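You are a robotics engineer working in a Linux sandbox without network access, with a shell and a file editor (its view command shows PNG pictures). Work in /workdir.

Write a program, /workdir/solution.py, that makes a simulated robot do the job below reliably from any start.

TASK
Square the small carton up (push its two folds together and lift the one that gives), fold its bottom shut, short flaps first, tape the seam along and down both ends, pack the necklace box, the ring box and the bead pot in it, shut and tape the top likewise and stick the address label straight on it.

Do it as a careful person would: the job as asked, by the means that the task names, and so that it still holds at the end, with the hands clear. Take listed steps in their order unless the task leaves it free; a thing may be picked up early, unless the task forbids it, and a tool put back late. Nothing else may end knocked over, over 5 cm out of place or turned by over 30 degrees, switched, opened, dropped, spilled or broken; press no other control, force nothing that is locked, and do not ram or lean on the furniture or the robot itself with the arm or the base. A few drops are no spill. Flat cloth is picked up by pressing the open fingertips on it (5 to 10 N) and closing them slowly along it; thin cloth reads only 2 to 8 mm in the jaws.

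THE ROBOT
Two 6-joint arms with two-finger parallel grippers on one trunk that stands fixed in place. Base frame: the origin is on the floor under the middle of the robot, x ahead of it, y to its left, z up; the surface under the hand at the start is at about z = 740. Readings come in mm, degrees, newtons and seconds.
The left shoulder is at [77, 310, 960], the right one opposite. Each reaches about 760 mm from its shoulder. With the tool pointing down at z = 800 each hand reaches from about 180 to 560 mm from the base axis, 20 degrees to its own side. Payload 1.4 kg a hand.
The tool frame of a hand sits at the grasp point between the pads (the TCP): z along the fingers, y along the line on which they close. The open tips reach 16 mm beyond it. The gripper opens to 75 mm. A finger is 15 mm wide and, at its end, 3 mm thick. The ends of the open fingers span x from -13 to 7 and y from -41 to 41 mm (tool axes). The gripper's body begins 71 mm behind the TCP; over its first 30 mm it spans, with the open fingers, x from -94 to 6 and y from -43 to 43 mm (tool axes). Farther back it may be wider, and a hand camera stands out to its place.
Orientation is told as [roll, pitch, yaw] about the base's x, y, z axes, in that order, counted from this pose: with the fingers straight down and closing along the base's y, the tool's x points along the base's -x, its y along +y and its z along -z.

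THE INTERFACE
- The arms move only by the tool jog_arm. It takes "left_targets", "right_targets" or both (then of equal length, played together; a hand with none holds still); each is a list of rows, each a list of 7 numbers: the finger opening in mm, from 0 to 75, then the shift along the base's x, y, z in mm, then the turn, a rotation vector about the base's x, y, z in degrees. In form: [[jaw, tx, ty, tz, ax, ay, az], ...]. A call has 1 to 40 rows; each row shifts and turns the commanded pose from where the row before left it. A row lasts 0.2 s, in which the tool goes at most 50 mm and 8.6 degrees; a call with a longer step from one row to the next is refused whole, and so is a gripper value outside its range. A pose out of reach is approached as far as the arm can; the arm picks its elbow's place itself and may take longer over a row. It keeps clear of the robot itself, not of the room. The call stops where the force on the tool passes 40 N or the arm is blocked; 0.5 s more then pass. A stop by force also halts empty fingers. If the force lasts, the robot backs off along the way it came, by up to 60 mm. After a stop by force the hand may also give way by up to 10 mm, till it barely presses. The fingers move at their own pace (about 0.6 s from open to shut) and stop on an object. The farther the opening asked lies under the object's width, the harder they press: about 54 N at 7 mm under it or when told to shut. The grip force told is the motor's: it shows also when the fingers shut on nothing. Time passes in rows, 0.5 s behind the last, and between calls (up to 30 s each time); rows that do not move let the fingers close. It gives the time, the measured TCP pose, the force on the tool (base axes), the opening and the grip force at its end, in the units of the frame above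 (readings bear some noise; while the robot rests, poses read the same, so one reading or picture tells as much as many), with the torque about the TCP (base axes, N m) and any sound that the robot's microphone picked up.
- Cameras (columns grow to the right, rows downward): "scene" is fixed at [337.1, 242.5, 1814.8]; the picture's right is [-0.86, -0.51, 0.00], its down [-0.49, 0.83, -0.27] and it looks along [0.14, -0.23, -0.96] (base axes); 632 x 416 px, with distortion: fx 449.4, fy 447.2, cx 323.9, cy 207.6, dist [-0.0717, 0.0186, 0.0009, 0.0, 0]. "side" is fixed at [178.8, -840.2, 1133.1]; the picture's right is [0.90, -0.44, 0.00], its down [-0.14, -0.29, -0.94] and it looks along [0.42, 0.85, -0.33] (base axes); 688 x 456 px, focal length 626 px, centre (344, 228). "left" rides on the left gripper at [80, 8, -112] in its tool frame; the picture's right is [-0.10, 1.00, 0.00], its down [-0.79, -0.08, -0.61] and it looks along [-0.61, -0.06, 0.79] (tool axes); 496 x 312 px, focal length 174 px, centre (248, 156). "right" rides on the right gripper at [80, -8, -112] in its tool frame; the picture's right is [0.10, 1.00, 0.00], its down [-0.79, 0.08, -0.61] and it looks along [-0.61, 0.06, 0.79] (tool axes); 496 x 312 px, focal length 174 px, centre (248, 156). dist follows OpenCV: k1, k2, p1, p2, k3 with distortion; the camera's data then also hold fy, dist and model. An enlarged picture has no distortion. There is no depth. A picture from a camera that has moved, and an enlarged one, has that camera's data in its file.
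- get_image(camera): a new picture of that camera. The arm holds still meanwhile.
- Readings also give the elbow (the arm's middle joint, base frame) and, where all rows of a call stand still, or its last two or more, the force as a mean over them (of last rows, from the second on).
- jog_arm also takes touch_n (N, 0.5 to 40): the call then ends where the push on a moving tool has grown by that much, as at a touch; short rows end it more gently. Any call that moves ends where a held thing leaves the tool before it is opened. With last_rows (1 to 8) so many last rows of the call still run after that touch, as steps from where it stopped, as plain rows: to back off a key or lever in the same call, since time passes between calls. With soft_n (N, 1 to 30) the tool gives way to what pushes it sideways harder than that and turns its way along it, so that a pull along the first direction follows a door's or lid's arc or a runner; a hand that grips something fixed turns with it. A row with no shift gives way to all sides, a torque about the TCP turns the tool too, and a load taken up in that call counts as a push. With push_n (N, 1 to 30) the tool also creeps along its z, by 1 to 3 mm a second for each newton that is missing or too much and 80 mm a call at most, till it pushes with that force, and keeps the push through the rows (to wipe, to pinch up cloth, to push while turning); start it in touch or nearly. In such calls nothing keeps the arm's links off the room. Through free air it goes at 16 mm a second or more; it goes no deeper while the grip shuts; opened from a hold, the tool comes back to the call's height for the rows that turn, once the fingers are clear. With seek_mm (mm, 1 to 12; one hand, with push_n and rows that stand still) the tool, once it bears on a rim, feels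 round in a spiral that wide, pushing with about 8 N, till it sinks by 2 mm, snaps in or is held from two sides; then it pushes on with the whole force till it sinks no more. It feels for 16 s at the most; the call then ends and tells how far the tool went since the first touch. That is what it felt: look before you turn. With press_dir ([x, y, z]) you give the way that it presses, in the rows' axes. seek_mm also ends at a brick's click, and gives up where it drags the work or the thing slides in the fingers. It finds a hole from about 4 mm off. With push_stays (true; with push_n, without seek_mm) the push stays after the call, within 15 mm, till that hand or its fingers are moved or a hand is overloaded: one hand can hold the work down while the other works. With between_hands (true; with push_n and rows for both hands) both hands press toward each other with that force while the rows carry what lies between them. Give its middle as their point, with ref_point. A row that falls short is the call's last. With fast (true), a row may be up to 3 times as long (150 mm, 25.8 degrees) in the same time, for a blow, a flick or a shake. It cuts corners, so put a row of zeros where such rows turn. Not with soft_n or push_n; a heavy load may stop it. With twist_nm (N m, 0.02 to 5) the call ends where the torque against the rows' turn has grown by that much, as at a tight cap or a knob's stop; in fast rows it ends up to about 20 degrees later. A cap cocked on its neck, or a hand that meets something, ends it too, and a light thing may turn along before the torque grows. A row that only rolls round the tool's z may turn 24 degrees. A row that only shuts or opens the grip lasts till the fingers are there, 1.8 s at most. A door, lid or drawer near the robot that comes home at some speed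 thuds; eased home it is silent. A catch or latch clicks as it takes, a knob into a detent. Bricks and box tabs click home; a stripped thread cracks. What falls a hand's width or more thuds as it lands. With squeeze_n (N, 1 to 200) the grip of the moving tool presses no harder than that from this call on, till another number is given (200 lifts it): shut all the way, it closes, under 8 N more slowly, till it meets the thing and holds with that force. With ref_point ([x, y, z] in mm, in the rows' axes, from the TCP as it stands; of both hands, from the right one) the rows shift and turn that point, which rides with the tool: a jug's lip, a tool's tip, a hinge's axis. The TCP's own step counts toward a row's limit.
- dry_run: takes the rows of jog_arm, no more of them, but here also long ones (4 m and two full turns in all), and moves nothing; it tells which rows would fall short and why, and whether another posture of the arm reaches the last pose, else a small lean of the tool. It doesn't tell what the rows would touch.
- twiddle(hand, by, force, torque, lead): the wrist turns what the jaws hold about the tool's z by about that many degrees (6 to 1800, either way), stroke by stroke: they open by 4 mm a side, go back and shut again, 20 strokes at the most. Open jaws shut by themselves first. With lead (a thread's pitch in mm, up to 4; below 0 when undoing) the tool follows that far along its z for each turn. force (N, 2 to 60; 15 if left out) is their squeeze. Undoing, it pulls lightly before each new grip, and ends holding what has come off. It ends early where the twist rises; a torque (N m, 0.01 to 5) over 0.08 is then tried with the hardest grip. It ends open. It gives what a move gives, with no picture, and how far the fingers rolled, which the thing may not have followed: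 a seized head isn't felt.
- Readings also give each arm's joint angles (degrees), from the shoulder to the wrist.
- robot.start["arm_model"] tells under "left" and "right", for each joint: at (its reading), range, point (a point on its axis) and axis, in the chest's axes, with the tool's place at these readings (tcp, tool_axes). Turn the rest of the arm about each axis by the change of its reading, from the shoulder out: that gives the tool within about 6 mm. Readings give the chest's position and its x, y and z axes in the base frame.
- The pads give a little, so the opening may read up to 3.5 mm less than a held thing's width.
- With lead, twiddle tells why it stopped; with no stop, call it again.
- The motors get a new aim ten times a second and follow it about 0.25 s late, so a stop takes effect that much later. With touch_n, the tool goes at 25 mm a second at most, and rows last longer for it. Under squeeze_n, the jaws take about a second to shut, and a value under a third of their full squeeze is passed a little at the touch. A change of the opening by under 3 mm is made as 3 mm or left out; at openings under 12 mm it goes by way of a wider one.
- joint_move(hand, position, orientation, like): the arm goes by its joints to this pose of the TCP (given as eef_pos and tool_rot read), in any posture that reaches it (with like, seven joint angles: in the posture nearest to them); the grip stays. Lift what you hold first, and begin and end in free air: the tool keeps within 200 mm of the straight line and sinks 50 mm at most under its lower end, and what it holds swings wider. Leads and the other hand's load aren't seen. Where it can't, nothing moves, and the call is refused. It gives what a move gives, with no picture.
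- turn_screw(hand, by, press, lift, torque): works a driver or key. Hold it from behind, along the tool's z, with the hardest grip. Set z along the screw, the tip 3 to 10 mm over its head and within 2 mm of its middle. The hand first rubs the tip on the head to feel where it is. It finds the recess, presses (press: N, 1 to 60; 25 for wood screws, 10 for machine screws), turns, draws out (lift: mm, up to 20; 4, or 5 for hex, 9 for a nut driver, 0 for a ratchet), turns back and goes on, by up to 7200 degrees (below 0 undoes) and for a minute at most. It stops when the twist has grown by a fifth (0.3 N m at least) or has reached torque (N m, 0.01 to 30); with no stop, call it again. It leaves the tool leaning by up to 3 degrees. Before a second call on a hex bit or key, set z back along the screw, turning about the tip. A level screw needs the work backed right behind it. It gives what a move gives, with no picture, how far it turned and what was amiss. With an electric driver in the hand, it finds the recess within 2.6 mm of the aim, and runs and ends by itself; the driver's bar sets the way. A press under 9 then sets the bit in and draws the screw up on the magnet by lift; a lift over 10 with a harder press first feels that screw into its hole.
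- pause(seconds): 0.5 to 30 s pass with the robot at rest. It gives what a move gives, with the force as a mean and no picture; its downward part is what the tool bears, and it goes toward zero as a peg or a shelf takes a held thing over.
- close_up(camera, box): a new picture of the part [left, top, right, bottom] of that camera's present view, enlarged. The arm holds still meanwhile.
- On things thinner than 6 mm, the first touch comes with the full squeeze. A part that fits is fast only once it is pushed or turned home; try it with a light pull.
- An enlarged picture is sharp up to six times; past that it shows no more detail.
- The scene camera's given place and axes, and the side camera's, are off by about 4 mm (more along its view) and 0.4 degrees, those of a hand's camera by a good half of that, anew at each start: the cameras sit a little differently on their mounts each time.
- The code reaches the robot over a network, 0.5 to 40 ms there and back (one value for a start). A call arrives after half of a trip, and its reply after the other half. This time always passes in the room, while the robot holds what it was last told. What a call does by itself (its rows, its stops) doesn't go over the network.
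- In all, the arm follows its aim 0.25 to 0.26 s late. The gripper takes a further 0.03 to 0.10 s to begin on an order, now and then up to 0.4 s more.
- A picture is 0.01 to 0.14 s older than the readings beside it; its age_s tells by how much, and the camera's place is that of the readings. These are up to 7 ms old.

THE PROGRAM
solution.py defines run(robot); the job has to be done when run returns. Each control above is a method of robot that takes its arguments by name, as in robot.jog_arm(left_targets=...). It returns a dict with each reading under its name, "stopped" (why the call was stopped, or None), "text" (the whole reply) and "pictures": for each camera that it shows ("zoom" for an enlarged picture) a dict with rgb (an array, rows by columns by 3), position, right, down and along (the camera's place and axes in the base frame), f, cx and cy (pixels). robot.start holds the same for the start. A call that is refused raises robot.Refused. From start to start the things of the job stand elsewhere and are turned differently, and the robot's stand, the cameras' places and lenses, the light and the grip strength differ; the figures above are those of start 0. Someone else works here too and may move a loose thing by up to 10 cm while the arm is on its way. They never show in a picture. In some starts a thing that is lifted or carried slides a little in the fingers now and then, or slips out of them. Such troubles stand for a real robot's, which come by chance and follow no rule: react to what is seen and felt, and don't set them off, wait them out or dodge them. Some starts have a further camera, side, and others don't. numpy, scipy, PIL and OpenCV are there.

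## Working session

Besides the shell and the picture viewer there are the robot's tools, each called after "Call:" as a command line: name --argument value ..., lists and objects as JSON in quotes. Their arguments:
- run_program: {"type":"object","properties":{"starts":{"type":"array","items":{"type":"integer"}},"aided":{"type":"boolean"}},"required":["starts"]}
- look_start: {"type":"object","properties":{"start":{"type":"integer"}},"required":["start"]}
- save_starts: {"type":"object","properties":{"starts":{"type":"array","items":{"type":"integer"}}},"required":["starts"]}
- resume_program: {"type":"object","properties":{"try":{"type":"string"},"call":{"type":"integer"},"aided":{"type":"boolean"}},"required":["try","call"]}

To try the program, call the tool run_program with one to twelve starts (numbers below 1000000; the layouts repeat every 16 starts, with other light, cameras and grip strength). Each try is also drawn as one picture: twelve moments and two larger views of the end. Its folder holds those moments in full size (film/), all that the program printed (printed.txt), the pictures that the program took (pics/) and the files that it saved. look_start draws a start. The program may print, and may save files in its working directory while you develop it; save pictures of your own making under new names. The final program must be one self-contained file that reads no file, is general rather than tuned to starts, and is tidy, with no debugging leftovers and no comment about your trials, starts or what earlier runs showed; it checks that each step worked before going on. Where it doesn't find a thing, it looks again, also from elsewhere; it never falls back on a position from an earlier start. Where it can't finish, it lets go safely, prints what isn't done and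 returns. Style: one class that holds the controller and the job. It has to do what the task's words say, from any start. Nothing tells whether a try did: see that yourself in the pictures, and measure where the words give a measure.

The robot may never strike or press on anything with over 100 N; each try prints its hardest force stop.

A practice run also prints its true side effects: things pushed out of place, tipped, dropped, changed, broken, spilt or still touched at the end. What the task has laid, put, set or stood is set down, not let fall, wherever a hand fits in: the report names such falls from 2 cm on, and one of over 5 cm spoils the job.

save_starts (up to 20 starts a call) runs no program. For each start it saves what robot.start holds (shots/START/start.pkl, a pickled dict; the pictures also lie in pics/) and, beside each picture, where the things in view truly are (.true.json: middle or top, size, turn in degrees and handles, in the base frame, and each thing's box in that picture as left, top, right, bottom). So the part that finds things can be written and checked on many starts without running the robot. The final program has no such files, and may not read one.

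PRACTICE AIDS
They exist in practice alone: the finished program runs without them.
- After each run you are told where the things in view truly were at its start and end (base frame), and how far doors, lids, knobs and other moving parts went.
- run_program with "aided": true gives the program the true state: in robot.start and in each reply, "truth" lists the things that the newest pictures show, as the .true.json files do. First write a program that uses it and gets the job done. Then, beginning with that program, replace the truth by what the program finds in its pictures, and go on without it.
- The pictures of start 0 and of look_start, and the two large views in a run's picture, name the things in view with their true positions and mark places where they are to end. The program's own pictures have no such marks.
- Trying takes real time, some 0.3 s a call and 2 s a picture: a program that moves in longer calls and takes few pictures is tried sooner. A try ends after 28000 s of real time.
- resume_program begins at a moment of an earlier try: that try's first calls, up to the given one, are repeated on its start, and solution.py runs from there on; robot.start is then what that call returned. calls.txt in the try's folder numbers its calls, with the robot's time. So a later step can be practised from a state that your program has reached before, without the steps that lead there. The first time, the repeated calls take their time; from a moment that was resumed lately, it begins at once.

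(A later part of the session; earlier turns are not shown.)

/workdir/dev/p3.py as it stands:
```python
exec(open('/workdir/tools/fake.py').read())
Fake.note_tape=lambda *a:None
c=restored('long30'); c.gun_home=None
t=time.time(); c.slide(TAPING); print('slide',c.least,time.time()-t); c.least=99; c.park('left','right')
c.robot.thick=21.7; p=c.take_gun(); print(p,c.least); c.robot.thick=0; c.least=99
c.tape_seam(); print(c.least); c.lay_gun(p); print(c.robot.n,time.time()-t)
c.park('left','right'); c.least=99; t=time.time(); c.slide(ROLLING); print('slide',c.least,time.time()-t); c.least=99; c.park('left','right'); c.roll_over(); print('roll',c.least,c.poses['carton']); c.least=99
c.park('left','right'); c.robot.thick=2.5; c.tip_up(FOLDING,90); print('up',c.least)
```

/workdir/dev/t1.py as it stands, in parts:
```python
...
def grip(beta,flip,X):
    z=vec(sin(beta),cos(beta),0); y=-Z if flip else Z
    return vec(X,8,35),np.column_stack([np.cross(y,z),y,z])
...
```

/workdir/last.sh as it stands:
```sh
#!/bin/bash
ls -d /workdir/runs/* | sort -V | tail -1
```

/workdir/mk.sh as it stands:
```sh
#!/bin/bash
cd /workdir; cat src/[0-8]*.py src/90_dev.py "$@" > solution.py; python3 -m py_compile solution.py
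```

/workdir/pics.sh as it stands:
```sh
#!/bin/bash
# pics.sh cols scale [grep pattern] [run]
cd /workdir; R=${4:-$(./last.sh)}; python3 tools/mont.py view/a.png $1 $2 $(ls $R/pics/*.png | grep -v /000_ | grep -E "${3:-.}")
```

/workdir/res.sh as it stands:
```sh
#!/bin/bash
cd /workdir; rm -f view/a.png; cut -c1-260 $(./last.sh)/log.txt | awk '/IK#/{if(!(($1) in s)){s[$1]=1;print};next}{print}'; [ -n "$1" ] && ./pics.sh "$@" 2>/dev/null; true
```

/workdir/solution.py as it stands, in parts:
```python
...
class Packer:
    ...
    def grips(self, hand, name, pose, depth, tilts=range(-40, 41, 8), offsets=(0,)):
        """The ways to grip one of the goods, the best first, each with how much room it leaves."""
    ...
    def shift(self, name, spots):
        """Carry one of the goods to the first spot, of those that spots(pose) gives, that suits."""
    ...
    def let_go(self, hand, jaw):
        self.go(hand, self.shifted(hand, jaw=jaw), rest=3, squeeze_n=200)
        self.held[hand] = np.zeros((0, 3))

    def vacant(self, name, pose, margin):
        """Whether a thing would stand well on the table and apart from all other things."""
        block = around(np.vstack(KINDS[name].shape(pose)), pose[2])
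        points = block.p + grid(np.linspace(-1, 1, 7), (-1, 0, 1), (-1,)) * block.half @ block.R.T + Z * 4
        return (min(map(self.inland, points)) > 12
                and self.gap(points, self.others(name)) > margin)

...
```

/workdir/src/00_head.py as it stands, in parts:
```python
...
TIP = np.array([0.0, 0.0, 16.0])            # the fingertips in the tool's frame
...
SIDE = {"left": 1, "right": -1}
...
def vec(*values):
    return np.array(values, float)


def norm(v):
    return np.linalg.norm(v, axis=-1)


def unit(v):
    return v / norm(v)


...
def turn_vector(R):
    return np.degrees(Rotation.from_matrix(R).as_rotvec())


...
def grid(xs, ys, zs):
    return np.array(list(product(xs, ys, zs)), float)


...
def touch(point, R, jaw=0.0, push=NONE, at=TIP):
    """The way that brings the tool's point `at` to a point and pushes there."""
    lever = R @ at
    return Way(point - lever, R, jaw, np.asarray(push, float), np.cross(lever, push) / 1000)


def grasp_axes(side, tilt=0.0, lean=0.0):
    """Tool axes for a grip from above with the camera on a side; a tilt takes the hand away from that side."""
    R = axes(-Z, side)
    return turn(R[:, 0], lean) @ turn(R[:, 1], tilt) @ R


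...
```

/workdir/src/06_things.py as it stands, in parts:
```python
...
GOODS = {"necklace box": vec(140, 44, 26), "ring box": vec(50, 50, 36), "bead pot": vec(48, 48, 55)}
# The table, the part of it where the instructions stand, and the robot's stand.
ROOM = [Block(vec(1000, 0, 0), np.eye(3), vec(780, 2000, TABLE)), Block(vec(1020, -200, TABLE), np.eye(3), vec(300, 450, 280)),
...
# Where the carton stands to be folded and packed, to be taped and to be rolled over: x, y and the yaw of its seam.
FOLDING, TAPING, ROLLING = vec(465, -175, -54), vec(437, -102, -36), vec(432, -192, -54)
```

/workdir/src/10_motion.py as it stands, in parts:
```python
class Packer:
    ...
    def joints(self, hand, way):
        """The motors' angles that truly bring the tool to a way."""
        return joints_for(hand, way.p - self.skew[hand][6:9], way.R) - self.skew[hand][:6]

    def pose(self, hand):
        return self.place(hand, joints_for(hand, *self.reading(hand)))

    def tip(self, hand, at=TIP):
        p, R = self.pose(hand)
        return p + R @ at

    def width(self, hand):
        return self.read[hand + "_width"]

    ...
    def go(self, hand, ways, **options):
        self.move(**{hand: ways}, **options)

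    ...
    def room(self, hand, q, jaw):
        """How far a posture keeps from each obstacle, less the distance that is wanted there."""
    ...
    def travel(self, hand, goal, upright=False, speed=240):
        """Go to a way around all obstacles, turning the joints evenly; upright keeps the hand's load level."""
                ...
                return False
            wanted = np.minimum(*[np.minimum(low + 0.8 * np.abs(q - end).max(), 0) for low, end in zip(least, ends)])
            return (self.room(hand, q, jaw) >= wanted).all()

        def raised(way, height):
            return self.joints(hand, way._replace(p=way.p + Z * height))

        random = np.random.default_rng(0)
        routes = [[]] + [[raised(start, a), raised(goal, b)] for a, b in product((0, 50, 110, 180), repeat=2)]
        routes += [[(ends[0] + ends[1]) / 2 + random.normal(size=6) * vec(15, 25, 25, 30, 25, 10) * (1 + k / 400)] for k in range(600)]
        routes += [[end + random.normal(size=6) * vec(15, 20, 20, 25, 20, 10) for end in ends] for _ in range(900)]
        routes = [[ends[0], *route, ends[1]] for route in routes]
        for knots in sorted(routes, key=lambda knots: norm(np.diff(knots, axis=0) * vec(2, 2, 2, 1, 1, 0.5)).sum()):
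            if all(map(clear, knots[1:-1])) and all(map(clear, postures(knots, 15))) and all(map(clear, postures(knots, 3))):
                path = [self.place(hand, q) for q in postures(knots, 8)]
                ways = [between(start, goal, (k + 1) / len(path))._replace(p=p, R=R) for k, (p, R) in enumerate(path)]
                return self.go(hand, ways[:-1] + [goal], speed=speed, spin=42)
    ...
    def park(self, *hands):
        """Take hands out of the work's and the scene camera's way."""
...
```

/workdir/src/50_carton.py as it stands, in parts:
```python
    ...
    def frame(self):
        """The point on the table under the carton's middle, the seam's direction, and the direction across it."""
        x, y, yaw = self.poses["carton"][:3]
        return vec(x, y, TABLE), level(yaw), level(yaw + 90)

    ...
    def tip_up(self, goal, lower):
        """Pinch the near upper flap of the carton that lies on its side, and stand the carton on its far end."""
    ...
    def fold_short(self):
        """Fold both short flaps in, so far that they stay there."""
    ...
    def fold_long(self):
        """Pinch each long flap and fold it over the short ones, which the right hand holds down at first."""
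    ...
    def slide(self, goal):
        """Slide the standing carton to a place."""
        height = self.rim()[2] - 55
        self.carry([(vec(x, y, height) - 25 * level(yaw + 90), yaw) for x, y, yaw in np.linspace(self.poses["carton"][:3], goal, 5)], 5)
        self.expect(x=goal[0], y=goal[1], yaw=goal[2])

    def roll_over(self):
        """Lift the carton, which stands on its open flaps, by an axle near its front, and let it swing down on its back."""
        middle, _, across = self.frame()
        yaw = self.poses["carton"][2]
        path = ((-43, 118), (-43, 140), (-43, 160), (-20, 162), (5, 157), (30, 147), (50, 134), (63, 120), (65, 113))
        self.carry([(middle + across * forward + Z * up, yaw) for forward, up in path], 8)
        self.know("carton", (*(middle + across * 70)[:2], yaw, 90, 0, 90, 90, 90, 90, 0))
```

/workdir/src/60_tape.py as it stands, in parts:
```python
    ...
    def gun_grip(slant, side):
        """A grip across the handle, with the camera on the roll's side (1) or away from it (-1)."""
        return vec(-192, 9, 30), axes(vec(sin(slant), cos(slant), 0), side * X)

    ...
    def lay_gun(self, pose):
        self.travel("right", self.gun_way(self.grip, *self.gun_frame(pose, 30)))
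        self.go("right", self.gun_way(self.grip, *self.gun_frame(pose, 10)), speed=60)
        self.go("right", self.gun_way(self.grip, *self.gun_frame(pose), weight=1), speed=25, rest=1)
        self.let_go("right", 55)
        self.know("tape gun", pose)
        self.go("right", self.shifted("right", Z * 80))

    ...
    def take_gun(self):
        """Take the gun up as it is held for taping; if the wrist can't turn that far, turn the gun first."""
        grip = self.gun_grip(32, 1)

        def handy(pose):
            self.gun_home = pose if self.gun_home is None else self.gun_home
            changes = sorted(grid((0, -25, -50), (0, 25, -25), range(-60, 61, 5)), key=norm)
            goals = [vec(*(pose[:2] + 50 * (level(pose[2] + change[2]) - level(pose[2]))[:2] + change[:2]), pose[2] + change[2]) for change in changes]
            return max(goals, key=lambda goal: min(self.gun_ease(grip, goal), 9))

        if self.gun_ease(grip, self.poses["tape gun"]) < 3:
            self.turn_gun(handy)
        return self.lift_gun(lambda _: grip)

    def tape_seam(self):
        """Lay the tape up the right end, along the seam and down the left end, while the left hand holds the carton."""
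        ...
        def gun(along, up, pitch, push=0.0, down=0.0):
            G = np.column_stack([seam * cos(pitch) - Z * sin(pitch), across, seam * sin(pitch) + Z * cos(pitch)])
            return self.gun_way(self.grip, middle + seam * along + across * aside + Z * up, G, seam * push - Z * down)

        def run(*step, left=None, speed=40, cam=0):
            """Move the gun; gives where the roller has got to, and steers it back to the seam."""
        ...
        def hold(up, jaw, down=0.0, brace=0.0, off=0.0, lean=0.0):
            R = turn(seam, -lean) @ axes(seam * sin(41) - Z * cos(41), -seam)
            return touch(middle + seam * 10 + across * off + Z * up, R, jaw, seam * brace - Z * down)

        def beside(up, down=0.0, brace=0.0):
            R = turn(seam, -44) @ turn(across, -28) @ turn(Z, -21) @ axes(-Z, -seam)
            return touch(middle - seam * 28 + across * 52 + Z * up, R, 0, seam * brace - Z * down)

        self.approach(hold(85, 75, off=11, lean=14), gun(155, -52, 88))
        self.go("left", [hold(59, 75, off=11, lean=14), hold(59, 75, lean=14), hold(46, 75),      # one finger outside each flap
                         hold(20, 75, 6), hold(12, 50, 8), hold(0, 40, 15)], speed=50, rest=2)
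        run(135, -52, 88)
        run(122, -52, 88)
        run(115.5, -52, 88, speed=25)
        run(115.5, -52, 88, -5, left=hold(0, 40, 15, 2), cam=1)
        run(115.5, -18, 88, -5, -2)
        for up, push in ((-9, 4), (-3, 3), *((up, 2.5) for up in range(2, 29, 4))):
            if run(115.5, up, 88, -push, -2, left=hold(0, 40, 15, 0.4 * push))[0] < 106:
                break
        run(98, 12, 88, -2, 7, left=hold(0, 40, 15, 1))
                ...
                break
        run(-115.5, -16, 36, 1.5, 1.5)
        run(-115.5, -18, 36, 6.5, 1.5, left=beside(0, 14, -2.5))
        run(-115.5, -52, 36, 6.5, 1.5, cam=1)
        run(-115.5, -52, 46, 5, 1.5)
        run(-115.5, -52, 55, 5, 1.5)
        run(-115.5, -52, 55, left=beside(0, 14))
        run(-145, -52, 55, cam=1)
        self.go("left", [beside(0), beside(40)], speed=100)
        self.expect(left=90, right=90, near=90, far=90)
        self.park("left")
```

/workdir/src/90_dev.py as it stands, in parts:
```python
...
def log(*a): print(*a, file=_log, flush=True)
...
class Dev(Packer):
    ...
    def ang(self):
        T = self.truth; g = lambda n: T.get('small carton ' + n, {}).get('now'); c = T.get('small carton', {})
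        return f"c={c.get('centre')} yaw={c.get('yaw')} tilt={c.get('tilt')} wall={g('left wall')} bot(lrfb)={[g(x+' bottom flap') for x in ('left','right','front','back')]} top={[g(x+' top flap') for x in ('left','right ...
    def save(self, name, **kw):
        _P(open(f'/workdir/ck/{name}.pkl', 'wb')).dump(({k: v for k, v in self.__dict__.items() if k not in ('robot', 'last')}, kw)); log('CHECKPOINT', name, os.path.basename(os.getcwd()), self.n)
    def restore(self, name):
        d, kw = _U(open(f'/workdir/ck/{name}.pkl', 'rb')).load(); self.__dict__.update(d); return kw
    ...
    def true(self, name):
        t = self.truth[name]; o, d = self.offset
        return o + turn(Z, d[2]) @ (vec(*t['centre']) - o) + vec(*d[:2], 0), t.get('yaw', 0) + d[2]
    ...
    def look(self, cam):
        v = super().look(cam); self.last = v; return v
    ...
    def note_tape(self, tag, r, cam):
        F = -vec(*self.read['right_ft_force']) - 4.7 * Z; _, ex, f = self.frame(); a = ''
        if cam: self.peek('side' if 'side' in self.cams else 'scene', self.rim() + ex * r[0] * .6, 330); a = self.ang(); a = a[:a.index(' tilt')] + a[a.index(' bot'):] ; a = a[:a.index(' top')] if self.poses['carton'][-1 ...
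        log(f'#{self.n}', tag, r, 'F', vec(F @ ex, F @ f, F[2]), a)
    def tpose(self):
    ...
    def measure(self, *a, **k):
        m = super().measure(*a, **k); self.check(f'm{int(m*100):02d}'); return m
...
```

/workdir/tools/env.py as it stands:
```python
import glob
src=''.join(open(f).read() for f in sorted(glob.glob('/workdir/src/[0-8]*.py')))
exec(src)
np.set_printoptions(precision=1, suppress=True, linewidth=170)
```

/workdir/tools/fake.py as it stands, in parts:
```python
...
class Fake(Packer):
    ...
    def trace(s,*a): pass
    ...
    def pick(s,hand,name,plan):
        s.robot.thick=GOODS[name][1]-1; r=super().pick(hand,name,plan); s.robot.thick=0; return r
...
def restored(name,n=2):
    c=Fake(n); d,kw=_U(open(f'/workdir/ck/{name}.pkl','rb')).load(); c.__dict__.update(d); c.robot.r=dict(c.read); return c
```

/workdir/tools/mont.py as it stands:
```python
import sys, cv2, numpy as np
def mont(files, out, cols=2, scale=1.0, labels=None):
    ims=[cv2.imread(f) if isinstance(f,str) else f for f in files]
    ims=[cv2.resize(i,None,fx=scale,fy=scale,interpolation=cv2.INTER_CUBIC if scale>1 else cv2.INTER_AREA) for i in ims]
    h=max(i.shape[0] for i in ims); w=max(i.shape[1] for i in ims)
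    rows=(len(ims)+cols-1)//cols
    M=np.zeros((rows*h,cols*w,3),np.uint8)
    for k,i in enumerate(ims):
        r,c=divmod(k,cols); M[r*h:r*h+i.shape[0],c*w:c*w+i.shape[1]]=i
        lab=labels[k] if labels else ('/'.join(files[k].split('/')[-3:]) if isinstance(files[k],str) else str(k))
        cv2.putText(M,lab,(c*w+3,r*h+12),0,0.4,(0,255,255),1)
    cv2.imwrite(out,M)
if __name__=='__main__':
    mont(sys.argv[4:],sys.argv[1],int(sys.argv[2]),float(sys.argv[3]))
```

View /workdir/view/a.png

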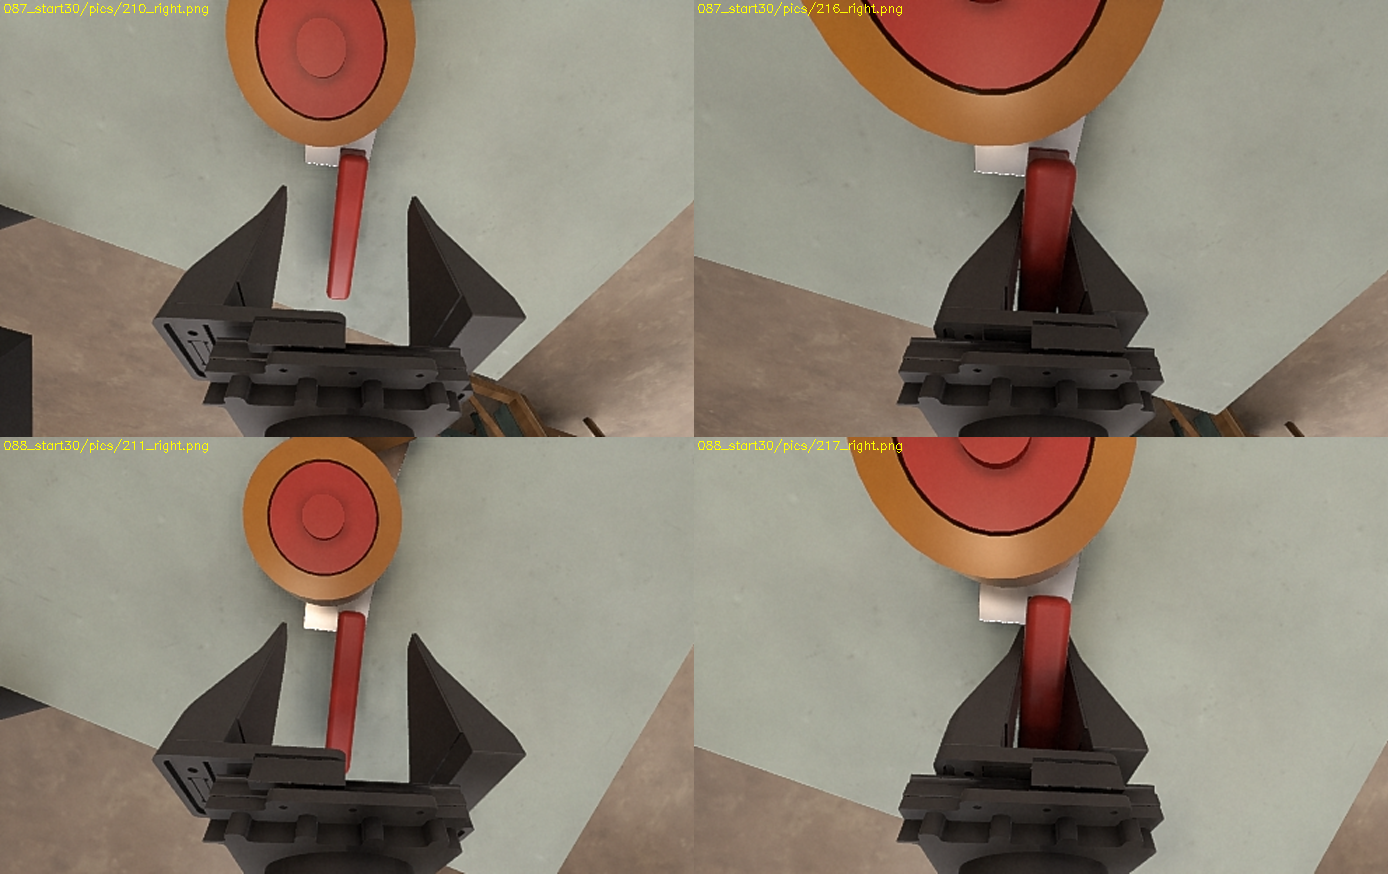

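```bash
cd /workdir; python3 - <<'E'
p='src/06_things.py'; s=open(p).read(); s=s.replace("vec(437, -102, -36)","vec(442, -104, -37)"); open(p,'w').write(s)
p='src/60_tape.py'; s=open(p).read(); s=s.replace("self.gun_grip(32, 1)","self.gun_grip(17, 1)")
i=s.index('        run(135, -52, 88)'); j=s.index('        self.go("left", [beside(0), beside(40)]')
s=s[:i]+'''        run(135, -52, 92)
        run(122, -52, 92)
        run(115.5, -52, 92, speed=25)
        run(115.5, -52, 92, -5, left=hold(0, 40, 15, 2), cam=1)
        run(115.5, -18, 90, -5, -1)
        for up, push in ((-9, 4.5), (-3, 3.5), *((up, 2.5) for up in range(2, 29, 4))):
            if run(115.5, up, 88, -push, -1, left=hold(0, 40, 15, 0.4 * push))[0] < 106:
                break
        aside = 0.0
        run(98, 12, 88, -1, 7, left=hold(0, 40, 15, 1))
        run(60, 12, 88, -1, 8, cam=1)
        self.go("left", [hold(0, 40), hold(30, 40), beside(30)], speed=100)
        self.go("left", [beside(5), beside(0, 14)], speed=40, rest=1)
        for along, pitch in ((30, 79), (0, 70), (-30, 59), (-55, 50)):
            run(along, 12, pitch, -1, 9)
        reached = run(-74, 12, 36, -1, 7, cam=1)[0]
        for along in range(-82, -140, -5):
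            reached, up = run(along, 12, 36, -1, 6 if reached > -92 else 4.5)
            if up < 6:
                break
        aside = 0.0
        run(-115.5, -12, 36, 1.5, 1)
        run(-115.5, -14, 36, 6.5, 1, left=beside(0, 14, -2.5))
        run(-115.5, -33, 38, 6.5, 1)
        run(-115.5, -52, 42, 6.5, 1, cam=1)
        run(-115.5, -52, 55, 5, 1)
        run(-115.5, -52, 55, left=beside(0, 14))
        run(-145, -52, 55, cam=1)
'''+s[j:]
s=s.replace("gun(155, -52, 88)","gun(155, -52, 92)")
open(p,'w').write(s)
p='src/90_dev.py'; s=open(p).read()
s=s.replace("        log(f'#{self.n}', tag, r, 'F'","        if cam: t=self.truth['red tape gun']; p,R=self.pose('right'); G=R@self.grip[1].T; o=p-G@self.grip[0]; B=np.column_stack([ex,f,Z]); a+=f\" gun err c {(self.true('red tape gun')[0]-o-G@vec(-142,0,52))@B} axis tilt {t['tilt']} want {np.degrees(np.arccos(-G[2,1])):.1f}\" if t['n']==self.n else ''\n        log(f'#{self.n}', tag, r, 'F'")
open(p,'w').write(s)
E
python3 dev/p3.py
cat > dev/e42.py <<'E'
def main(c,n):
    c.restore('long'+n); c.gun_home=None
    c.slide(TAPING); c.measure(2,10); c.save('placed'+n)
    p=c.take_gun(); v=c.look('right'); log('grip',c.grip[0],turn_vector(c.grip[1]@c.gun_grip(17,1)[1].T),c.width('right'),p,c.truth['red tape gun'])
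    c.save('gun'+n,p=p)
    c.tape_seam(); c.lay_gun(p); assert c.measure(2,10)<.15; c.save('taped'+n)
    c.slide(ROLLING); assert c.measure(1,1)<.15; c.save('rolling'+n)
    c.roll_over(); log(c.ang()); assert c.measure(1,1)<.15; c.save('lying'+n)
    c.tip_up(FOLDING,90); c.measure(1,3); c.save('upright'+n)
E
./mk.sh dev/e42.py
```

```text
slide 7.831325767225522 4.3065876960754395
[ 433.8 -604.8   19.2] 9.469883805155646
16.48095773331476
70 10.652363777160645
slide 7.831325767225522 6.429961204528809
roll 14.49960791153515 [ 488.6 -150.9  -54.    90.     0.    90.    90.    90.    90.     0. ]
up 8.322004198854984
```

Call:
resume_program --try "086_start30" --call 146 --aided true

```text
start 30: the program ran to its end; ended at 608 s after 108 calls; force stops 0; side effects: none; picture: runs/091_start30/film.png
truly, at the start (base frame, mm): small carton middle [424.0, -192.0, 742.0], turned -79.0 degrees; necklace box middle [420.0, 10.0, 753.0], turned -94.0 degrees; small carton inside top [380.0, -200.0, 813.0], turned -79.0 degrees; ring box middle [277.0, -38.0, 758.0], turned -146.0 degrees; bead pot middle [398.0, 134.0, 767.0], turned 72.0 degrees; address label middle [538.0, 30.0, 815.0], turned -90.0 degrees; small carton front bottom flap middle [339.0, -208.0, 742.0], turned to 0.0 degrees (shut 90.0, open 0.0); small carton left bottom flap middle [337.0, -178.0, 748.0], turned to 0.0 degrees (shut 90.0, open 0.0); small carton back bottom flap middle [365.0, -345.0, 751.0], turned to 0.0 degrees (shut 90.0, open 0.0); small carton right bottom flap middle [375.0, -374.0, 744.0], turned to -0.0 degrees (shut 90.0, open 0.0); small carton left wall middle [418.0, -162.0, 748.0], turned to 2.0 degrees (shut 90.0, open 0.0); small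 carton back wall middle [450.0, -329.0, 751.0], turned to 178.0 degrees (shut 90.0, open 0.0); small carton right wall middle [456.0, -359.0, 744.0], turned to 2.0 degrees (shut 90.0, open 0.0); small carton left top flap middle [499.0, -147.0, 748.0], turned to 0.0 degrees (shut 90.0, open 0.0); small carton front top flap middle [509.0, -176.0, 742.0], turned to 0.0 degrees (shut 90.0, open 0.0); small carton back top flap middle [535.0, -313.0, 751.0], turned to 0.0 degrees (shut 90.0, open 0.0)
truly, at the end (base frame, mm): small carton middle [528.0, -125.0, 792.0], turned -53.0 degrees; necklace box middle [468.0, 181.0, 753.0], turned -49.0 degrees; small carton inside top [470.0, -168.0, 748.0], turned -53.0 degrees; ring box middle [309.0, 106.0, 758.0], turned -148.0 degrees; bead pot middle [398.0, 134.0, 767.0], turned 72.0 degrees; address label middle [538.0, 30.0, 815.0], turned -90.0 degrees; red tape gun middle [448.0, -606.0, 769.0], turned 20.0 degrees; small carton back top flap middle [414.0, -212.0, 879.0], turned to 0.6 degrees (shut 90.0, open 0.0); small carton back wall middle [413.0, -212.0, 792.0], turned to 90.7 degrees (shut 90.0, open 0.0); small carton right top flap middle [531.0, -250.0, 875.0], turned to 0.4 degrees (shut 90.0, open 0.0)
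truly, parts that move: small carton front bottom flap turns from 90 (shut) to 0 (open) degrees: 0 at the start, 0 to 90.4 on the way, 90.3 at the end; small carton left bottom flap turns from 90 (shut) to 0 (open) degrees: 0 at the start, 0 to 90 on the way, 89.9 at the end; small carton back bottom flap turns from 90 (shut) to 0 (open) degrees: 0 at the start, 0 to 90.3 on the way, 90.3 at the end; small carton right bottom flap turns from 90 (shut) to 0 (open) degrees: -0 at the start, -0 to 90 on the way, 89.9 at the end; small carton left wall turns from 90 (shut) to 0 (open) degrees: 2 at the start, 2 to 89.3 on the way, 89.3 at the end; small carton back wall turns from 90 (shut) to 0 (open) degrees: 178 at the start, 90.7 to 178 on the way, 90.7 at the end; small carton right wall turns from 90 (shut) to 0 (open) degrees: 2 at the start, 2 to 89.3 on the way, 89.3 at the end; small carton left top flap turns from 90 (shut) to 0 (open) degrees: 0 at the start, -0.7 to 1.4 on the way, -0.7 at the end
solution.py:1367: UserWarning: Optimal rotation is not uniquely or poorly defined for the given sets of vectors.
  a, b = np.array(a, float), np.array(b, float); R = Rotation.align_vectors(b - b.mean(0), a - a.mean(0))[0].as_matrix()
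```

```bash
cd /workdir; ./res.sh 4 0.56 zoom
```

```text
#155 m05 seen [ 443.5 -108.6  -37.1    0.    -3.9   87.9   94.7   43.2   36.4    0. ] | true [400.  -94.4 861.2] -0.5 [ 0.  0. -1.] wall=88.9 bot(lrfb)=[86.9, 86.5, 40.8, 35.9] top=[1.3, -0.0, 0.2, 0.8]
CHECKPOINT placed30 091_start30 155
grip [-192.1    7.1   27.9] [-0.3 -0.1  0.4] 21.7 [ 434.3 -607.9   19.6] {'name': 'red tape gun', 'centre': [450.0, -604.0, 796.0], 'size': [307.0, 125.0, 58.0], 'yaw': 20.0, 'tilt': 0, 'foot_top_z': [767.0, 826.0], 'handles': [[368.0, -652.0, 797.0]], 'n': 17
CHECKPOINT gun30 091_start30 177
#181 (135, -52, 92) -0.7 [139.    1.7 -50.9] F [-3.3 -3.1 -1.5] 
#182 (122, -52, 92) -0.9 [125.2   0.6 -51.3] F [-1.   0.6 -1.1] 
#183 (115.5, -52, 92) -1.4 [119.7   1.1 -51.3] F [-5.1 -1.4 -1. ] 
#185 (115.5, -52, 92, -5) -1.9 [114.9   1.4 -50.6] F [-3.1  0.4  0. ] c=[404.0, -161.0, 861.0] yaw=-37.0 bot(lrfb)=[90.0, 90.0, 90.3, 90.3] gun err c [-1.7 -5.7 -8.6] axis tilt 90 want 90.5
   !#186 heard: rip
#186 (115.5, -18, 90, -5, -1) -2.9 [114.7   2.4 -16.2] F [-5.4  0.3  0. ] 
   !#187 heard: rip
#187 (115.5, -9, 88, -4.5, -1) -4.3 [114.9   3.6  -2.6] F [-4.7  0.2 -0.3] 
#188 (115.5, -3, 88, -3.5, -1) -4.8 [115.8   1.4   1.6] F [-2.5  0.7  0.4] 
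#189 (115.5, 2, 88, -2.5, -1) -5.9 [113.1   2.6  10.1] F [-1.4  1.7 -1. ] 
#190 (115.5, 6, 88, -2.5, -1) -6.4 [107.5   1.3  15.2] F [-2.3  0.1 -0.9] 
#191 (115.5, 10, 88, -2.5, -1) -6.6 [101.4   0.5  18.5] F [-1.8  0.  -2.1] 
   !#192 heard: rip
#192 (98, 12, 88, -1, 7) -1.2 [89.2  3.  16.6] F [-1.6  0.9 -7.5] 
   !#193 heard: rip
#194 (60, 12, 88, -1, 8) -2.6 [63.8  3.4 16.9] F [ -2.3  -0.4 -10.2] c=[404.0, -161.0, 861.0] yaw=-37.0 bot(lrfb)=[90.0, 90.0, 90.3, 90.3] gun err c [-2.8 -3.6 -6.6] axis tilt 91 want 90.7
   !#197 heard: rip
#197 (30, 12, 79, -1, 9) -2.5 [27.7 -0.3 16.4] F [-1.5 -1.1 -9.8] 
   !#198 heard: rip
#198 (0, 12, 70, -1, 9) -3.6 [-1.3  2.8 16.7] F [ -0.9   0.4 -10.8] 
   !#199 heard: rip, rip
#199 (-30, 12, 59, -1, 9) -4.4 [-30.7   2.   16.3] F [-0.5 -0.2 -9.7] 
   !#200 heard: rip
#200 (-55, 12, 50, -1, 9) -5.1 [-57.9   1.8  16. ] F [ 0.  -0.5 -9. ] 
   !#201 heard: rip
#202 (-74, 12, 36, -1, 7) -5.8 [-77.5   1.6  16. ] F [-0.5 -0.1 -7.7] c=[404.0, -161.0, 861.0] yaw=-37.0 bot(lrfb)=[90.0, 90.0, 90.3, 90.3] gun err c [ 2.9  0.2 -9.5] axis tilt 90 want 91.0
#203 (-82, 12, 36, -1, 6) -6.3 [-84.    1.4  15.9] F [-1.3  0.6 -6.5] 
#204 (-87, 12, 36, -1, 6) -6.6 [-88.9   0.5  16.1] F [-2.   0.7 -5.6] 
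   !#205 heard: rip
#205 (-92, 12, 36, -1, 6) -6.7 [-94.1   0.2  16. ] F [-0.9  0.4 -6. ] 
#206 (-97, 12, 36, -1, 4.5) -6.5 [-98.9  -0.4  16.4] F [-0.4  1.2 -4.6] 
#207 (-102, 12, 36, -1, 4.5) -6.5 [-103.3   -0.    16.3] F [-0.2  0.3 -5.1] 
#208 (-107, 12, 36, -1, 4.5) -5.7 [-122.6   -1.9   -2.7] F [-0.9  1.1 -1.6] 
   !#209 heard: rip
#209 (-115.5, -12, 36, 1.5, 1) -0.8 [-117.5    1.9  -12.6] F [ 1.9  0.1 -1.8] 
   !#210 heard: rip
#210 (-115.5, -14, 36, 6.5, 1) -1.0 [-114.3    0.5  -12.3] F [ 5.5 -0.8 -1.7] 
#211 (-115.5, -33, 38, 6.5, 1) -1.1 [-113.5    0.2  -26.9] F [ 6.4  0.1 -2.5] 
   !#212 heard: rip
#213 (-115.5, -52, 42, 6.5, 1) -1.3 [-113.1    0.6  -48.4] F [ 6.6 -1.5 -0.4] c=[404.0, -161.0, 861.0] yaw=-37.0 bot(lrfb)=[90.0, 90.0, 90.3, 90.3] gun err c [ -2.2   1.8 -12.1] axis tilt 90 want 90.6
   !#214 heard: snap
#214 (-115.5, -52, 55, 5, 1) -2.2 [-114.2    2.2  -49. ] F [ 6.7  0.1 -1.2] 
#215 (-115.5, -52, 55) -3.4 [-118.1    3.1  -48.7] F [-0.8  0.  -0.5] 
#217 (-145, -52, 55) -3.9 [-144.3    1.2  -47.5] F [-1.  -0.1 -1.2] c=[404.0, -161.0, 861.0] yaw=-37.0 bot(lrfb)=[90.0, 90.0, 90.3, 90.3] gun err c [ -0.5   0.3 -12.3] axis tilt 90 want 90.9
#227 m02 seen [ 444.6 -111.4  -37.5    0.    -0.3   90.    90.    94.1   90.1    0. ] | true [398.9 -95.4 861.2] -0.5 [ 0.  0. -1.] wall=89.3 bot(lrfb)=[90.0, 90.0, 90.3, 90.3] top=[1.3, -0.0, 0.9, 0.8]
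CHECKPOINT taped30 091_start30 227
#236 m02 seen [ 430.3 -193.   -53.5    0.    -1.3   90.    90.    94.1   90.1    0. ] | true [ 428.2 -192.7  861.3] -53.8 [ 0.  0. -1.] wall=89.3 bot(lrfb)=[90.0, 90.0, 90.3, 90.3] top=[1.3, -0.0, 1.0, 0.8]
CHECKPOINT rolling30 091_start30 236
c=[500.0, -139.0, 885.0] yaw=-50.0 tilt=180 wall=89.3 bot(lrfb)=[90.0, 90.0, 90.3, 90.3] top=[-0.7, 0.4, 0.9, 0.8]
#245 m00 seen [ 495.5 -145.9  -50.3   90.    -2.2   90.    90.    90.    90.     0. ] | true [ 494.5 -146.2  813.4] -50.1 [-0.8 -0.6 -0. ] wall=89.3 bot(lrfb)=[90.0, 90.0, 90.3, 90.3] top=[-0.7, 0.4, 0.9, 0.8]
CHECKPOINT lying30 091_start30 245
#254 m03 seen [ 467.7 -175.8  -53.6    0.     0.6    1.1    4.     2.4   -2.1   90. ] | true [ 464.5 -175.3  792.2] -53.6 [ 0. -0.  1.] wall=89.3 bot(lrfb)=[89.9, 89.9, 90.3, 90.3] top=[-0.7, 0.4, -4.0, 0.6]
CHECKPOINT upright30 091_start30 254
```

View /workdir/view/a.png

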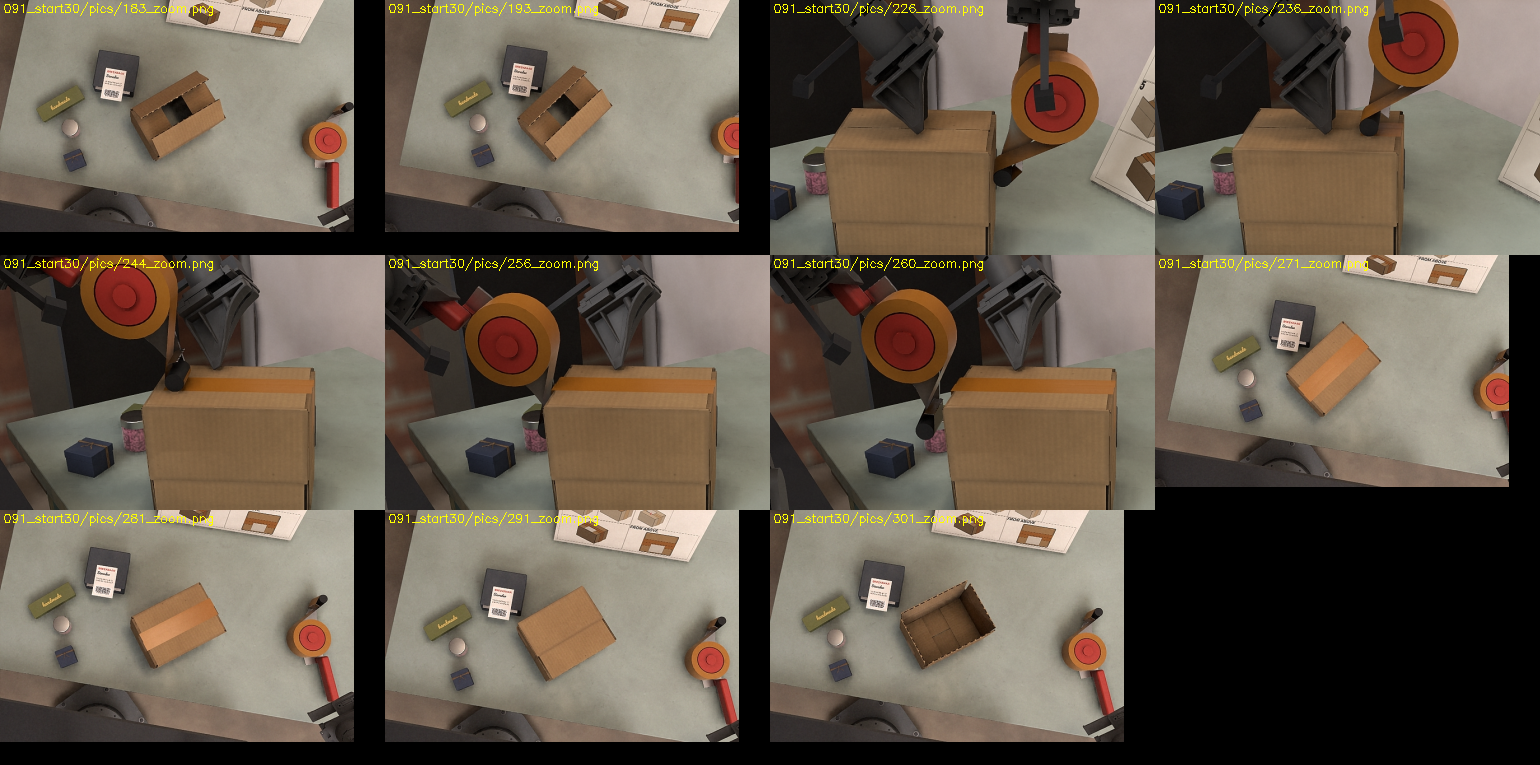

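```bash
cd /workdir; python3 - <<'E'
p='src/06_things.py'; s=open(p).read()
s=s.replace('''# The table, the part''','''# How each of them goes into the carton: its place along and across the seam, the side of the hand's camera,
# the hand's tilt and lean, and how deep and how far off its middle it is gripped.
Stow = namedtuple("Stow", "along across side tilt lean depth offset")
STOWAGE = {"necklace box": Stow(-17, 30, -1, 8, 8, 13, 0), "ring box": Stow(39, -26, 1, 10, -5, 15, 14),
           "bead pot": Stow(-21, -26, -1, 10, -5, 14, 0)}
# The table, the part''')
open(p,'w').write(s)
open('src/55_pack.py','w').write('''
    def pack(self, name):
        """Set one of the goods on the carton's floor with the right hand; the left one brings it within reach."""
        size, stow = GOODS[name], STOWAGE[name]

        def grip(pose):
            return self.grips("right", name, pose, stow.depth, (stow.tilt,), (stow.offset,))[0]

        def spots(pose):
            goals = grid(range(300, 481, 20), range(-20, 121, 20), pose[2] + np.arange(-90, 91, 30))
            goals = sorted(goals, key=lambda goal: norm((goal - (380, 35, pose[2])) * vec(1, 1, 0.2)))
            return (goal for goal in goals if self.vacant(name, goal, 25) and grip(goal)[0] > 8)

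        if grip(self.poses[name])[0] < 4:
            self.shift(name, spots)
        self.park("left")
        self.pick("right", name, lambda pose: (grip(pose)[1], None))
        middle, seam, across = self.frame()

        def way(up, share, jaw=0.0):
            point = middle + seam * (stow.along - stow.side * stow.offset) + across * stow.across * (0.25 + 0.75 * share)
            R = grasp_axes(stow.side * seam, stow.tilt, stow.side * (5 + (stow.lean - 5) * share))
            return touch(point + Z * (8 + size[2] - stow.depth + up), R, jaw)

        self.travel("right", way(192, 0), upright=True); self.trace('over')
        self.go("right", [way(110, 0.15), way(60, 0.5), way(38, 1)], speed=70, rest=1); self.trace('in')
        self.go("right", [way(8, 1), way(0, 1)._replace(force=-Z)], speed=35, rest=1); self.trace('down', self.tip('right')-way(0,1).p-way(0,1).R@TIP)
        self.let_go("right", size[1] + 9)
        self.go("right", [way(up, share, size[1] + 9) for up, share in ((25, 1), (60, 0.5), (110, 0.15), (180, 0))], speed=90)
''')
E
cat > dev/p4.py <<'E'
exec(open('/workdir/tools/fake.py').read())
c=restored('upright30')
for g in GOODS:
    t=time.time(); c.least=99; c.pack(g); print(g,c.least,c.robot.n,time.time()-t); c.park('right')
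E
python3 dev/p4.py; ls runs/*/pics/*zoom.png | head -20; ls view
```

```text
runs/002_start3/pics/001_zoom.png
runs/002_start3/pics/002_zoom.png
runs/002_start3/pics/003_zoom.png
runs/002_start3/pics/004_zoom.png
runs/002_start3/pics/005_zoom.png
runs/002_start3/pics/006_zoom.png
runs/002_start3/pics/007_zoom.png
runs/002_start3/pics/008_zoom.png
runs/004_start4/pics/010_zoom.png
runs/004_start4/pics/011_zoom.png
runs/004_start4/pics/012_zoom.png
runs/004_start4/pics/013_zoom.png
runs/004_start4/pics/016_zoom.png
runs/004_start4/pics/020_zoom.png
runs/004_start4/pics/022_zoom.png
runs/004_start4/pics/023_zoom.png
runs/004_start4/pics/024_zoom.png
runs/005_start13/pics/002_zoom.png
runs/005_start13/pics/003_zoom.png
runs/005_start13/pics/007_zoom.png
a.png
b.pngTraceback (most recent call last):
  File "/workdir/dev/p4.py", line 4, in <module>
    t=time.time(); c.least=99; c.pack(g); print(g,c.least,c.robot.n,time.time()-t); c.park('right')
                               ~~~~~~^^^
  File "<string>", line 1197, in pack
  File "<string>", line 569, in travel
Trouble: no free path for the right arm
```

```bash
cd /workdir; cat > /tmp/t.py <<'E'
exec(open('/workdir/tools/fake.py').read())
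c=restored('upright30')
T=Packer.travel
def tr(s,hand,goal,**k):
    try: return T(s,hand,goal,**k)
    except Trouble:
        for w in (s.way[hand],goal): q=s.joints(hand,w); print(w.p,q,s.room(hand,q,w.jaw))
        print(s.things.keys(), s.poses)
        raise
Packer.travel=tr
c.pack('necklace box')
E
python3 /tmp/t.py 2>&1 | head -12; python3 tools/mont.py view/a.png 4 0.6 runs/002_start3/pics/00[1-8]_zoom.png
```

```text
[357.8  -1.  781.5] [40.5 63.3 55.8 68.2 86.3 31.5] [ -9.6 225.4 146.3  21.6  46.   37.2 478.1 567.4 522.8   0.5 280.1 425.6 308.3 419.1  37.   36.1]
[ 463.8 -160.3  968.8] [10.9 43.4 49.6 86.4 80.9 66. ] [176.2 142.9 272.4 132.8 218.7 244.4 309.1 411.9 344.7   2.9 430.9 541.5 466.8 601.6  16.3  -4.3]
dict_keys(['feeder', 'bead pot', 'ring box', 'tape gun', 'carton']) {'feeder': array([569.6,  22.2,   0.5]), 'bead pot': array([391.6, 124.5,   1.9]), 'ring box': array([300. , 100. ,  31.5]), 'tape gun': array([ 434.3, -607.9,   19.6]), 'carton': array([ 467.7, -175.8,  -53.6,    0. ,    0.6,    1.1,    4. ,    2.4,   -2.1,   90. ])}
Traceback (most recent call last):
  File "/tmp/t.py", line 11, in <module>
    c.pack('necklace box')
    ~~~~~~^^^^^^^^^^^^^^^^
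  File "<string>", line 1197, in pack
  File "/tmp/t.py", line 5, in tr
    try: return T(s,hand,goal,**k)
                ~^^^^^^^^^^^^^^^^^
  File "<string>", line 569, in travel
```

View /workdir/view/a.png

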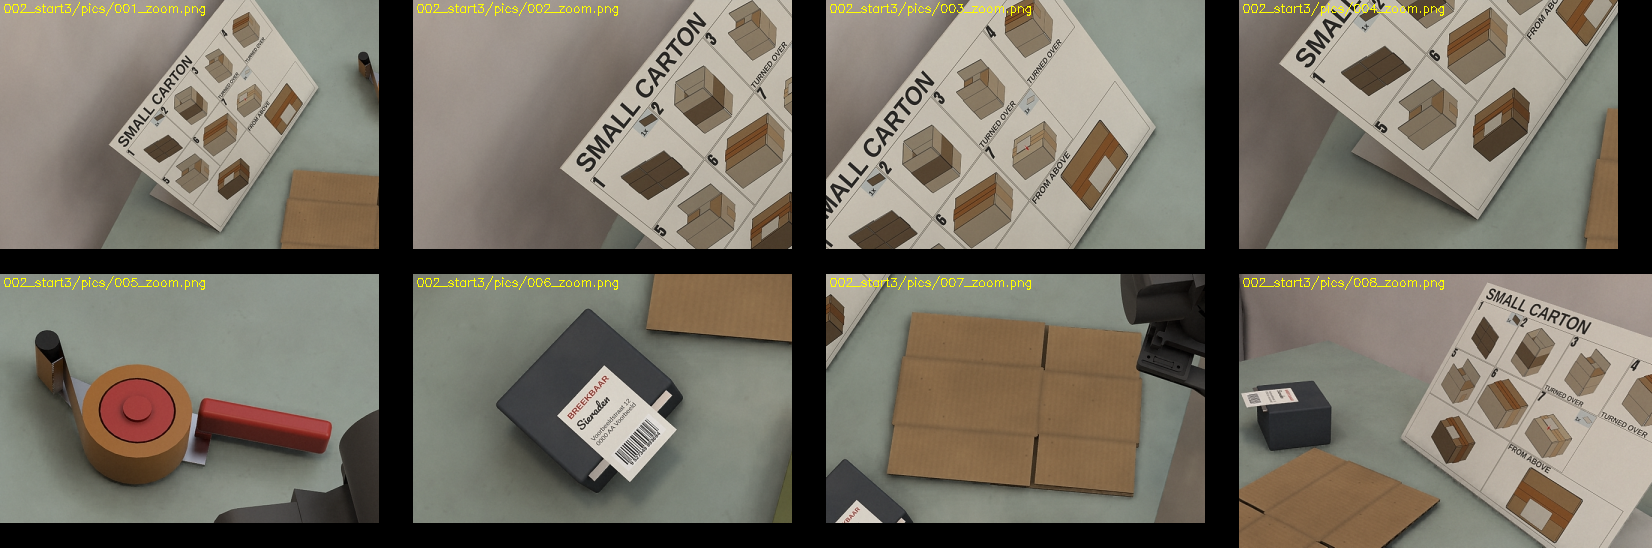

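```bash
cd /workdir; python3 - <<'E'
p='src/10_motion.py'; s=open(p).read()
s=s.replace('''            return self.joints(hand, way._replace(p=way.p + Z * height))
''','''            inward = unit((vec(60, 300 * SIDE[hand], 0) - way.p) * vec(1, 1, 0))
            return self.joints(hand, way._replace(p=way.p + Z * height + inward * 0.4 * max(height - 80, 0)))
''').replace("product((0, 50, 110, 180), repeat=2)","product((0, 50, 110, 160, 210), repeat=2)")
open(p,'w').write(s)
p='src/06_things.py'; s=open(p).read(); s=s.replace("10, -5, 15, 14)","10, -5, 13, 14)"); open(p,'w').write(s)
p='src/55_pack.py'; s=open(p).read(); i=s.index('        def way(up, share')
s=s[:i]+'''        def way(up, aside, lean, jaw=0.0):
            point = middle + seam * (stow.along - stow.side * stow.offset) + across * aside + Z * (8 + size[2] - stow.depth + up)
            return touch(point, grasp_axes(stow.side * seam, stow.tilt, stow.side * lean), jaw)

        path = ((192, 8, 16), (140, 8, 10), (90, 0.3 * stow.across, 2), (38, 0.4 * stow.across, 0),
                *((up, stow.across, stow.lean) for up in (33, 8)))
        self.travel("right", way(*path[0]), upright=True); self.trace('over')
        self.go("right", [way(*step) for step in path], speed=70, rest=1); self.trace('in')
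        self.go("right", way(0, *path[-1][1:])._replace(force=-Z), speed=30, rest=1); self.trace('down', self.tip('right')-self.way['right'].p-self.way['right'].R@TIP)
        self.let_go("right", size[1] + 9)
        self.go("right", [way(*step, size[1] + 9) for step in path[::-1]], speed=90)
'''
open(p,'w').write(s)
E
python3 dev/p4.py
cat > dev/e43.py <<'E'
def main(c,n):
    c.restore('upright'+n)
    for g in GOODS:
        c.pack(g); c.look('right'); t=c.true(g); o,ex,f=c.frame(); assert c.measure(1,4)<.2; o,ex,f=c.frame(); d=t[0]-o; log(g,vec(d@ex,d@f,d[2]),t[1],c.truth[g]['tilt'])
    c.save('packed'+n)
    c.fold_short(); c.measure(2,10); c.save('tshort'+n); c.fold_long(); c.measure(2,10); c.save('tlong'+n)
    c.slide(TAPING); c.measure(2,10); p=c.take_gun(); c.save('tgun'+n,p=p); c.tape_seam(); c.lay_gun(p); c.measure(1,1); c.save('shut'+n)
E
./mk.sh dev/e43.py
```

```text
necklace box 8.215794010945686 26 2.97090744972229
ring box 8.842510192743887 39 1.183781623840332
bead pot 7.648120792052197 66 5.57304048538208
```

Call:
resume_program --try "091_start30" --call 254 --aided true

```text
start 30: the program ran to its end; ended at 712 s after 55 calls; force stops 0; side effects: none; picture: runs/092_start30/film.png
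truly, at the start (base frame, mm): small carton middle [424.0, -192.0, 742.0], turned -79.0 degrees; necklace box middle [420.0, 10.0, 753.0], turned -94.0 degrees; small carton inside top [380.0, -200.0, 813.0], turned -79.0 degrees; ring box middle [277.0, -38.0, 758.0], turned -146.0 degrees; bead pot middle [398.0, 134.0, 767.0], turned 72.0 degrees; address label middle [538.0, 30.0, 815.0], turned -90.0 degrees; small carton front bottom flap middle [339.0, -208.0, 742.0], turned to 0.0 degrees (shut 90.0, open 0.0); small carton left bottom flap middle [337.0, -178.0, 748.0], turned to 0.0 degrees (shut 90.0, open 0.0); small carton back bottom flap middle [365.0, -345.0, 751.0], turned to 0.0 degrees (shut 90.0, open 0.0); small carton right bottom flap middle [375.0, -374.0, 744.0], turned to -0.0 degrees (shut 90.0, open 0.0); small carton left wall middle [418.0, -162.0, 748.0], turned to 2.0 degrees (shut 90.0, open 0.0); small carton back wall middle [450.0, -329.0, 751.0], turned to 178.0 degrees (shut 90.0, open 0.0); small carton right wall middle [456.0, -359.0, 744.0], turned to 2.0 degrees (shut 90.0, open 0.0); small carton left top flap middle [499.0, -147.0, 748.0], turned to 0.0 degrees (shut 90.0, open 0.0); small carton front top flap middle [509.0, -176.0, 742.0], turned to 0.0 degrees (shut 90.0, open 0.0); small carton back top flap middle [535.0, -313.0, 751.0], turned to 0.0 degrees (shut 90.0, open 0.0)
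truly, at the end (base frame, mm): small carton middle [530.0, -120.0, 792.0], turned -52.0 degrees; necklace box middle [494.0, -134.0, 760.0], turned -48.0 degrees; small carton inside top [474.0, -164.0, 748.0], turned -52.0 degrees; ring box middle [483.0, -210.0, 765.0], turned 38.0 degrees; bead pot middle [398.0, 134.0, 767.0], turned 72.0 degrees; address label middle [538.0, 30.0, 815.0], turned -90.0 degrees; red tape gun middle [448.0, -606.0, 769.0], turned 20.0 degrees; small carton back top flap middle [419.0, -210.0, 879.0], turned to 0.6 degrees (shut 90.0, open 0.0); small carton back wall middle [418.0, -210.0, 792.0], turned to 90.7 degrees (shut 90.0, open 0.0); small carton right top flap middle [537.0, -245.0, 875.0], turned to 0.4 degrees (shut 90.0, open 0.0)
truly, parts that move: small carton front bottom flap turns from 90 (shut) to 0 (open) degrees: 0 at the start, 0 to 90.4 on the way, 90.2 at the end; small carton left bottom flap turns from 90 (shut) to 0 (open) degrees: 0 at the start, 0 to 90 on the way, 89.9 at the end; small carton back bottom flap turns from 90 (shut) to 0 (open) degrees: 0 at the start, 0 to 90.3 on the way, 90.2 at the end; small carton right bottom flap turns from 90 (shut) to 0 (open) degrees: -0 at the start, -0 to 90 on the way, 89.9 at the end; small carton left wall turns from 90 (shut) to 0 (open) degrees: 2 at the start, 2 to 89.3 on the way, 89.3 at the end; small carton back wall turns from 90 (shut) to 0 (open) degrees: 178 at the start, 90.7 to 178 on the way, 90.7 at the end; small carton right wall turns from 90 (shut) to 0 (open) degrees: 2 at the start, 2 to 89.3 on the way, 89.3 at the end; small carton left top flap turns from 90 (shut) to 0 (open) degrees: 0 at the start, -0.7 to 1.4 on the way,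 -0.4 at the end
FAILED AssertionError()
```

```bash
cd /workdir; ./res.sh 5 0.45 zoom | grep -v "rip$"
```

```text
   !#267 the left forearm leant on something, up to 5 N
   !#268 the left forearm leant on something, up to 4 N
over c=[527.0, -124.0, 792.0] yaw=-53.0 tilt=90 wall=89.3 [(2, 1), (2, 3)]
in c=[528.0, -123.0, 792.0] yaw=-52.0 tilt=90 wall=89.3 [(2, 1), (5, 4)]
down c=[528.0, -123.0, 792.0] yaw=-52.0 tilt=90 wall=89.3 [(2, 0), (8, 1)] [ 2.8 -1.5  3.3]
#290 m15 seen [ 472.6 -171.8  -52.5    0.     0.3    1.1    4.     6.6   -2.3   90. ] | true [ 469.7 -171.3  792.2] -52.4 [ 0. -0.  1.] wall=89.3 bot(lrfb)=[89.9, 89.9, 90.2, 90.2] top=[-0.4, 0.4, -3.7, 0.6]
necklace box [-13.8  28.1  20. ] -52.51021893832677 0
over c=[532.0, -120.0, 792.0] yaw=-52.0 tilt=90 wall=89.3 [(2, 2), (4, 1)]
in c=[532.0, -120.0, 792.0] yaw=-52.0 tilt=90 wall=89.3 [(2, 0), (4, 1)]
down c=[532.0, -120.0, 792.0] yaw=-52.0 tilt=90 wall=89.3 [(2, 0), (8, 1)] [1.5 2.9 3.9]
#309 m22 seen [ 471.4 -172.5  -51.8    0.    -0.1    1.5    4.    11.6   -3.5   90. ] | true [ 468.3 -171.8  792.2] -51.8 [ 0. -0.  1.] wall=89.3 bot(lrfb)=[89.9, 89.9, 90.2, 90.2] top=[-0.4, 0.4, -5.2, 0.6]
run:1447 main:1452 AssertionError()
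```

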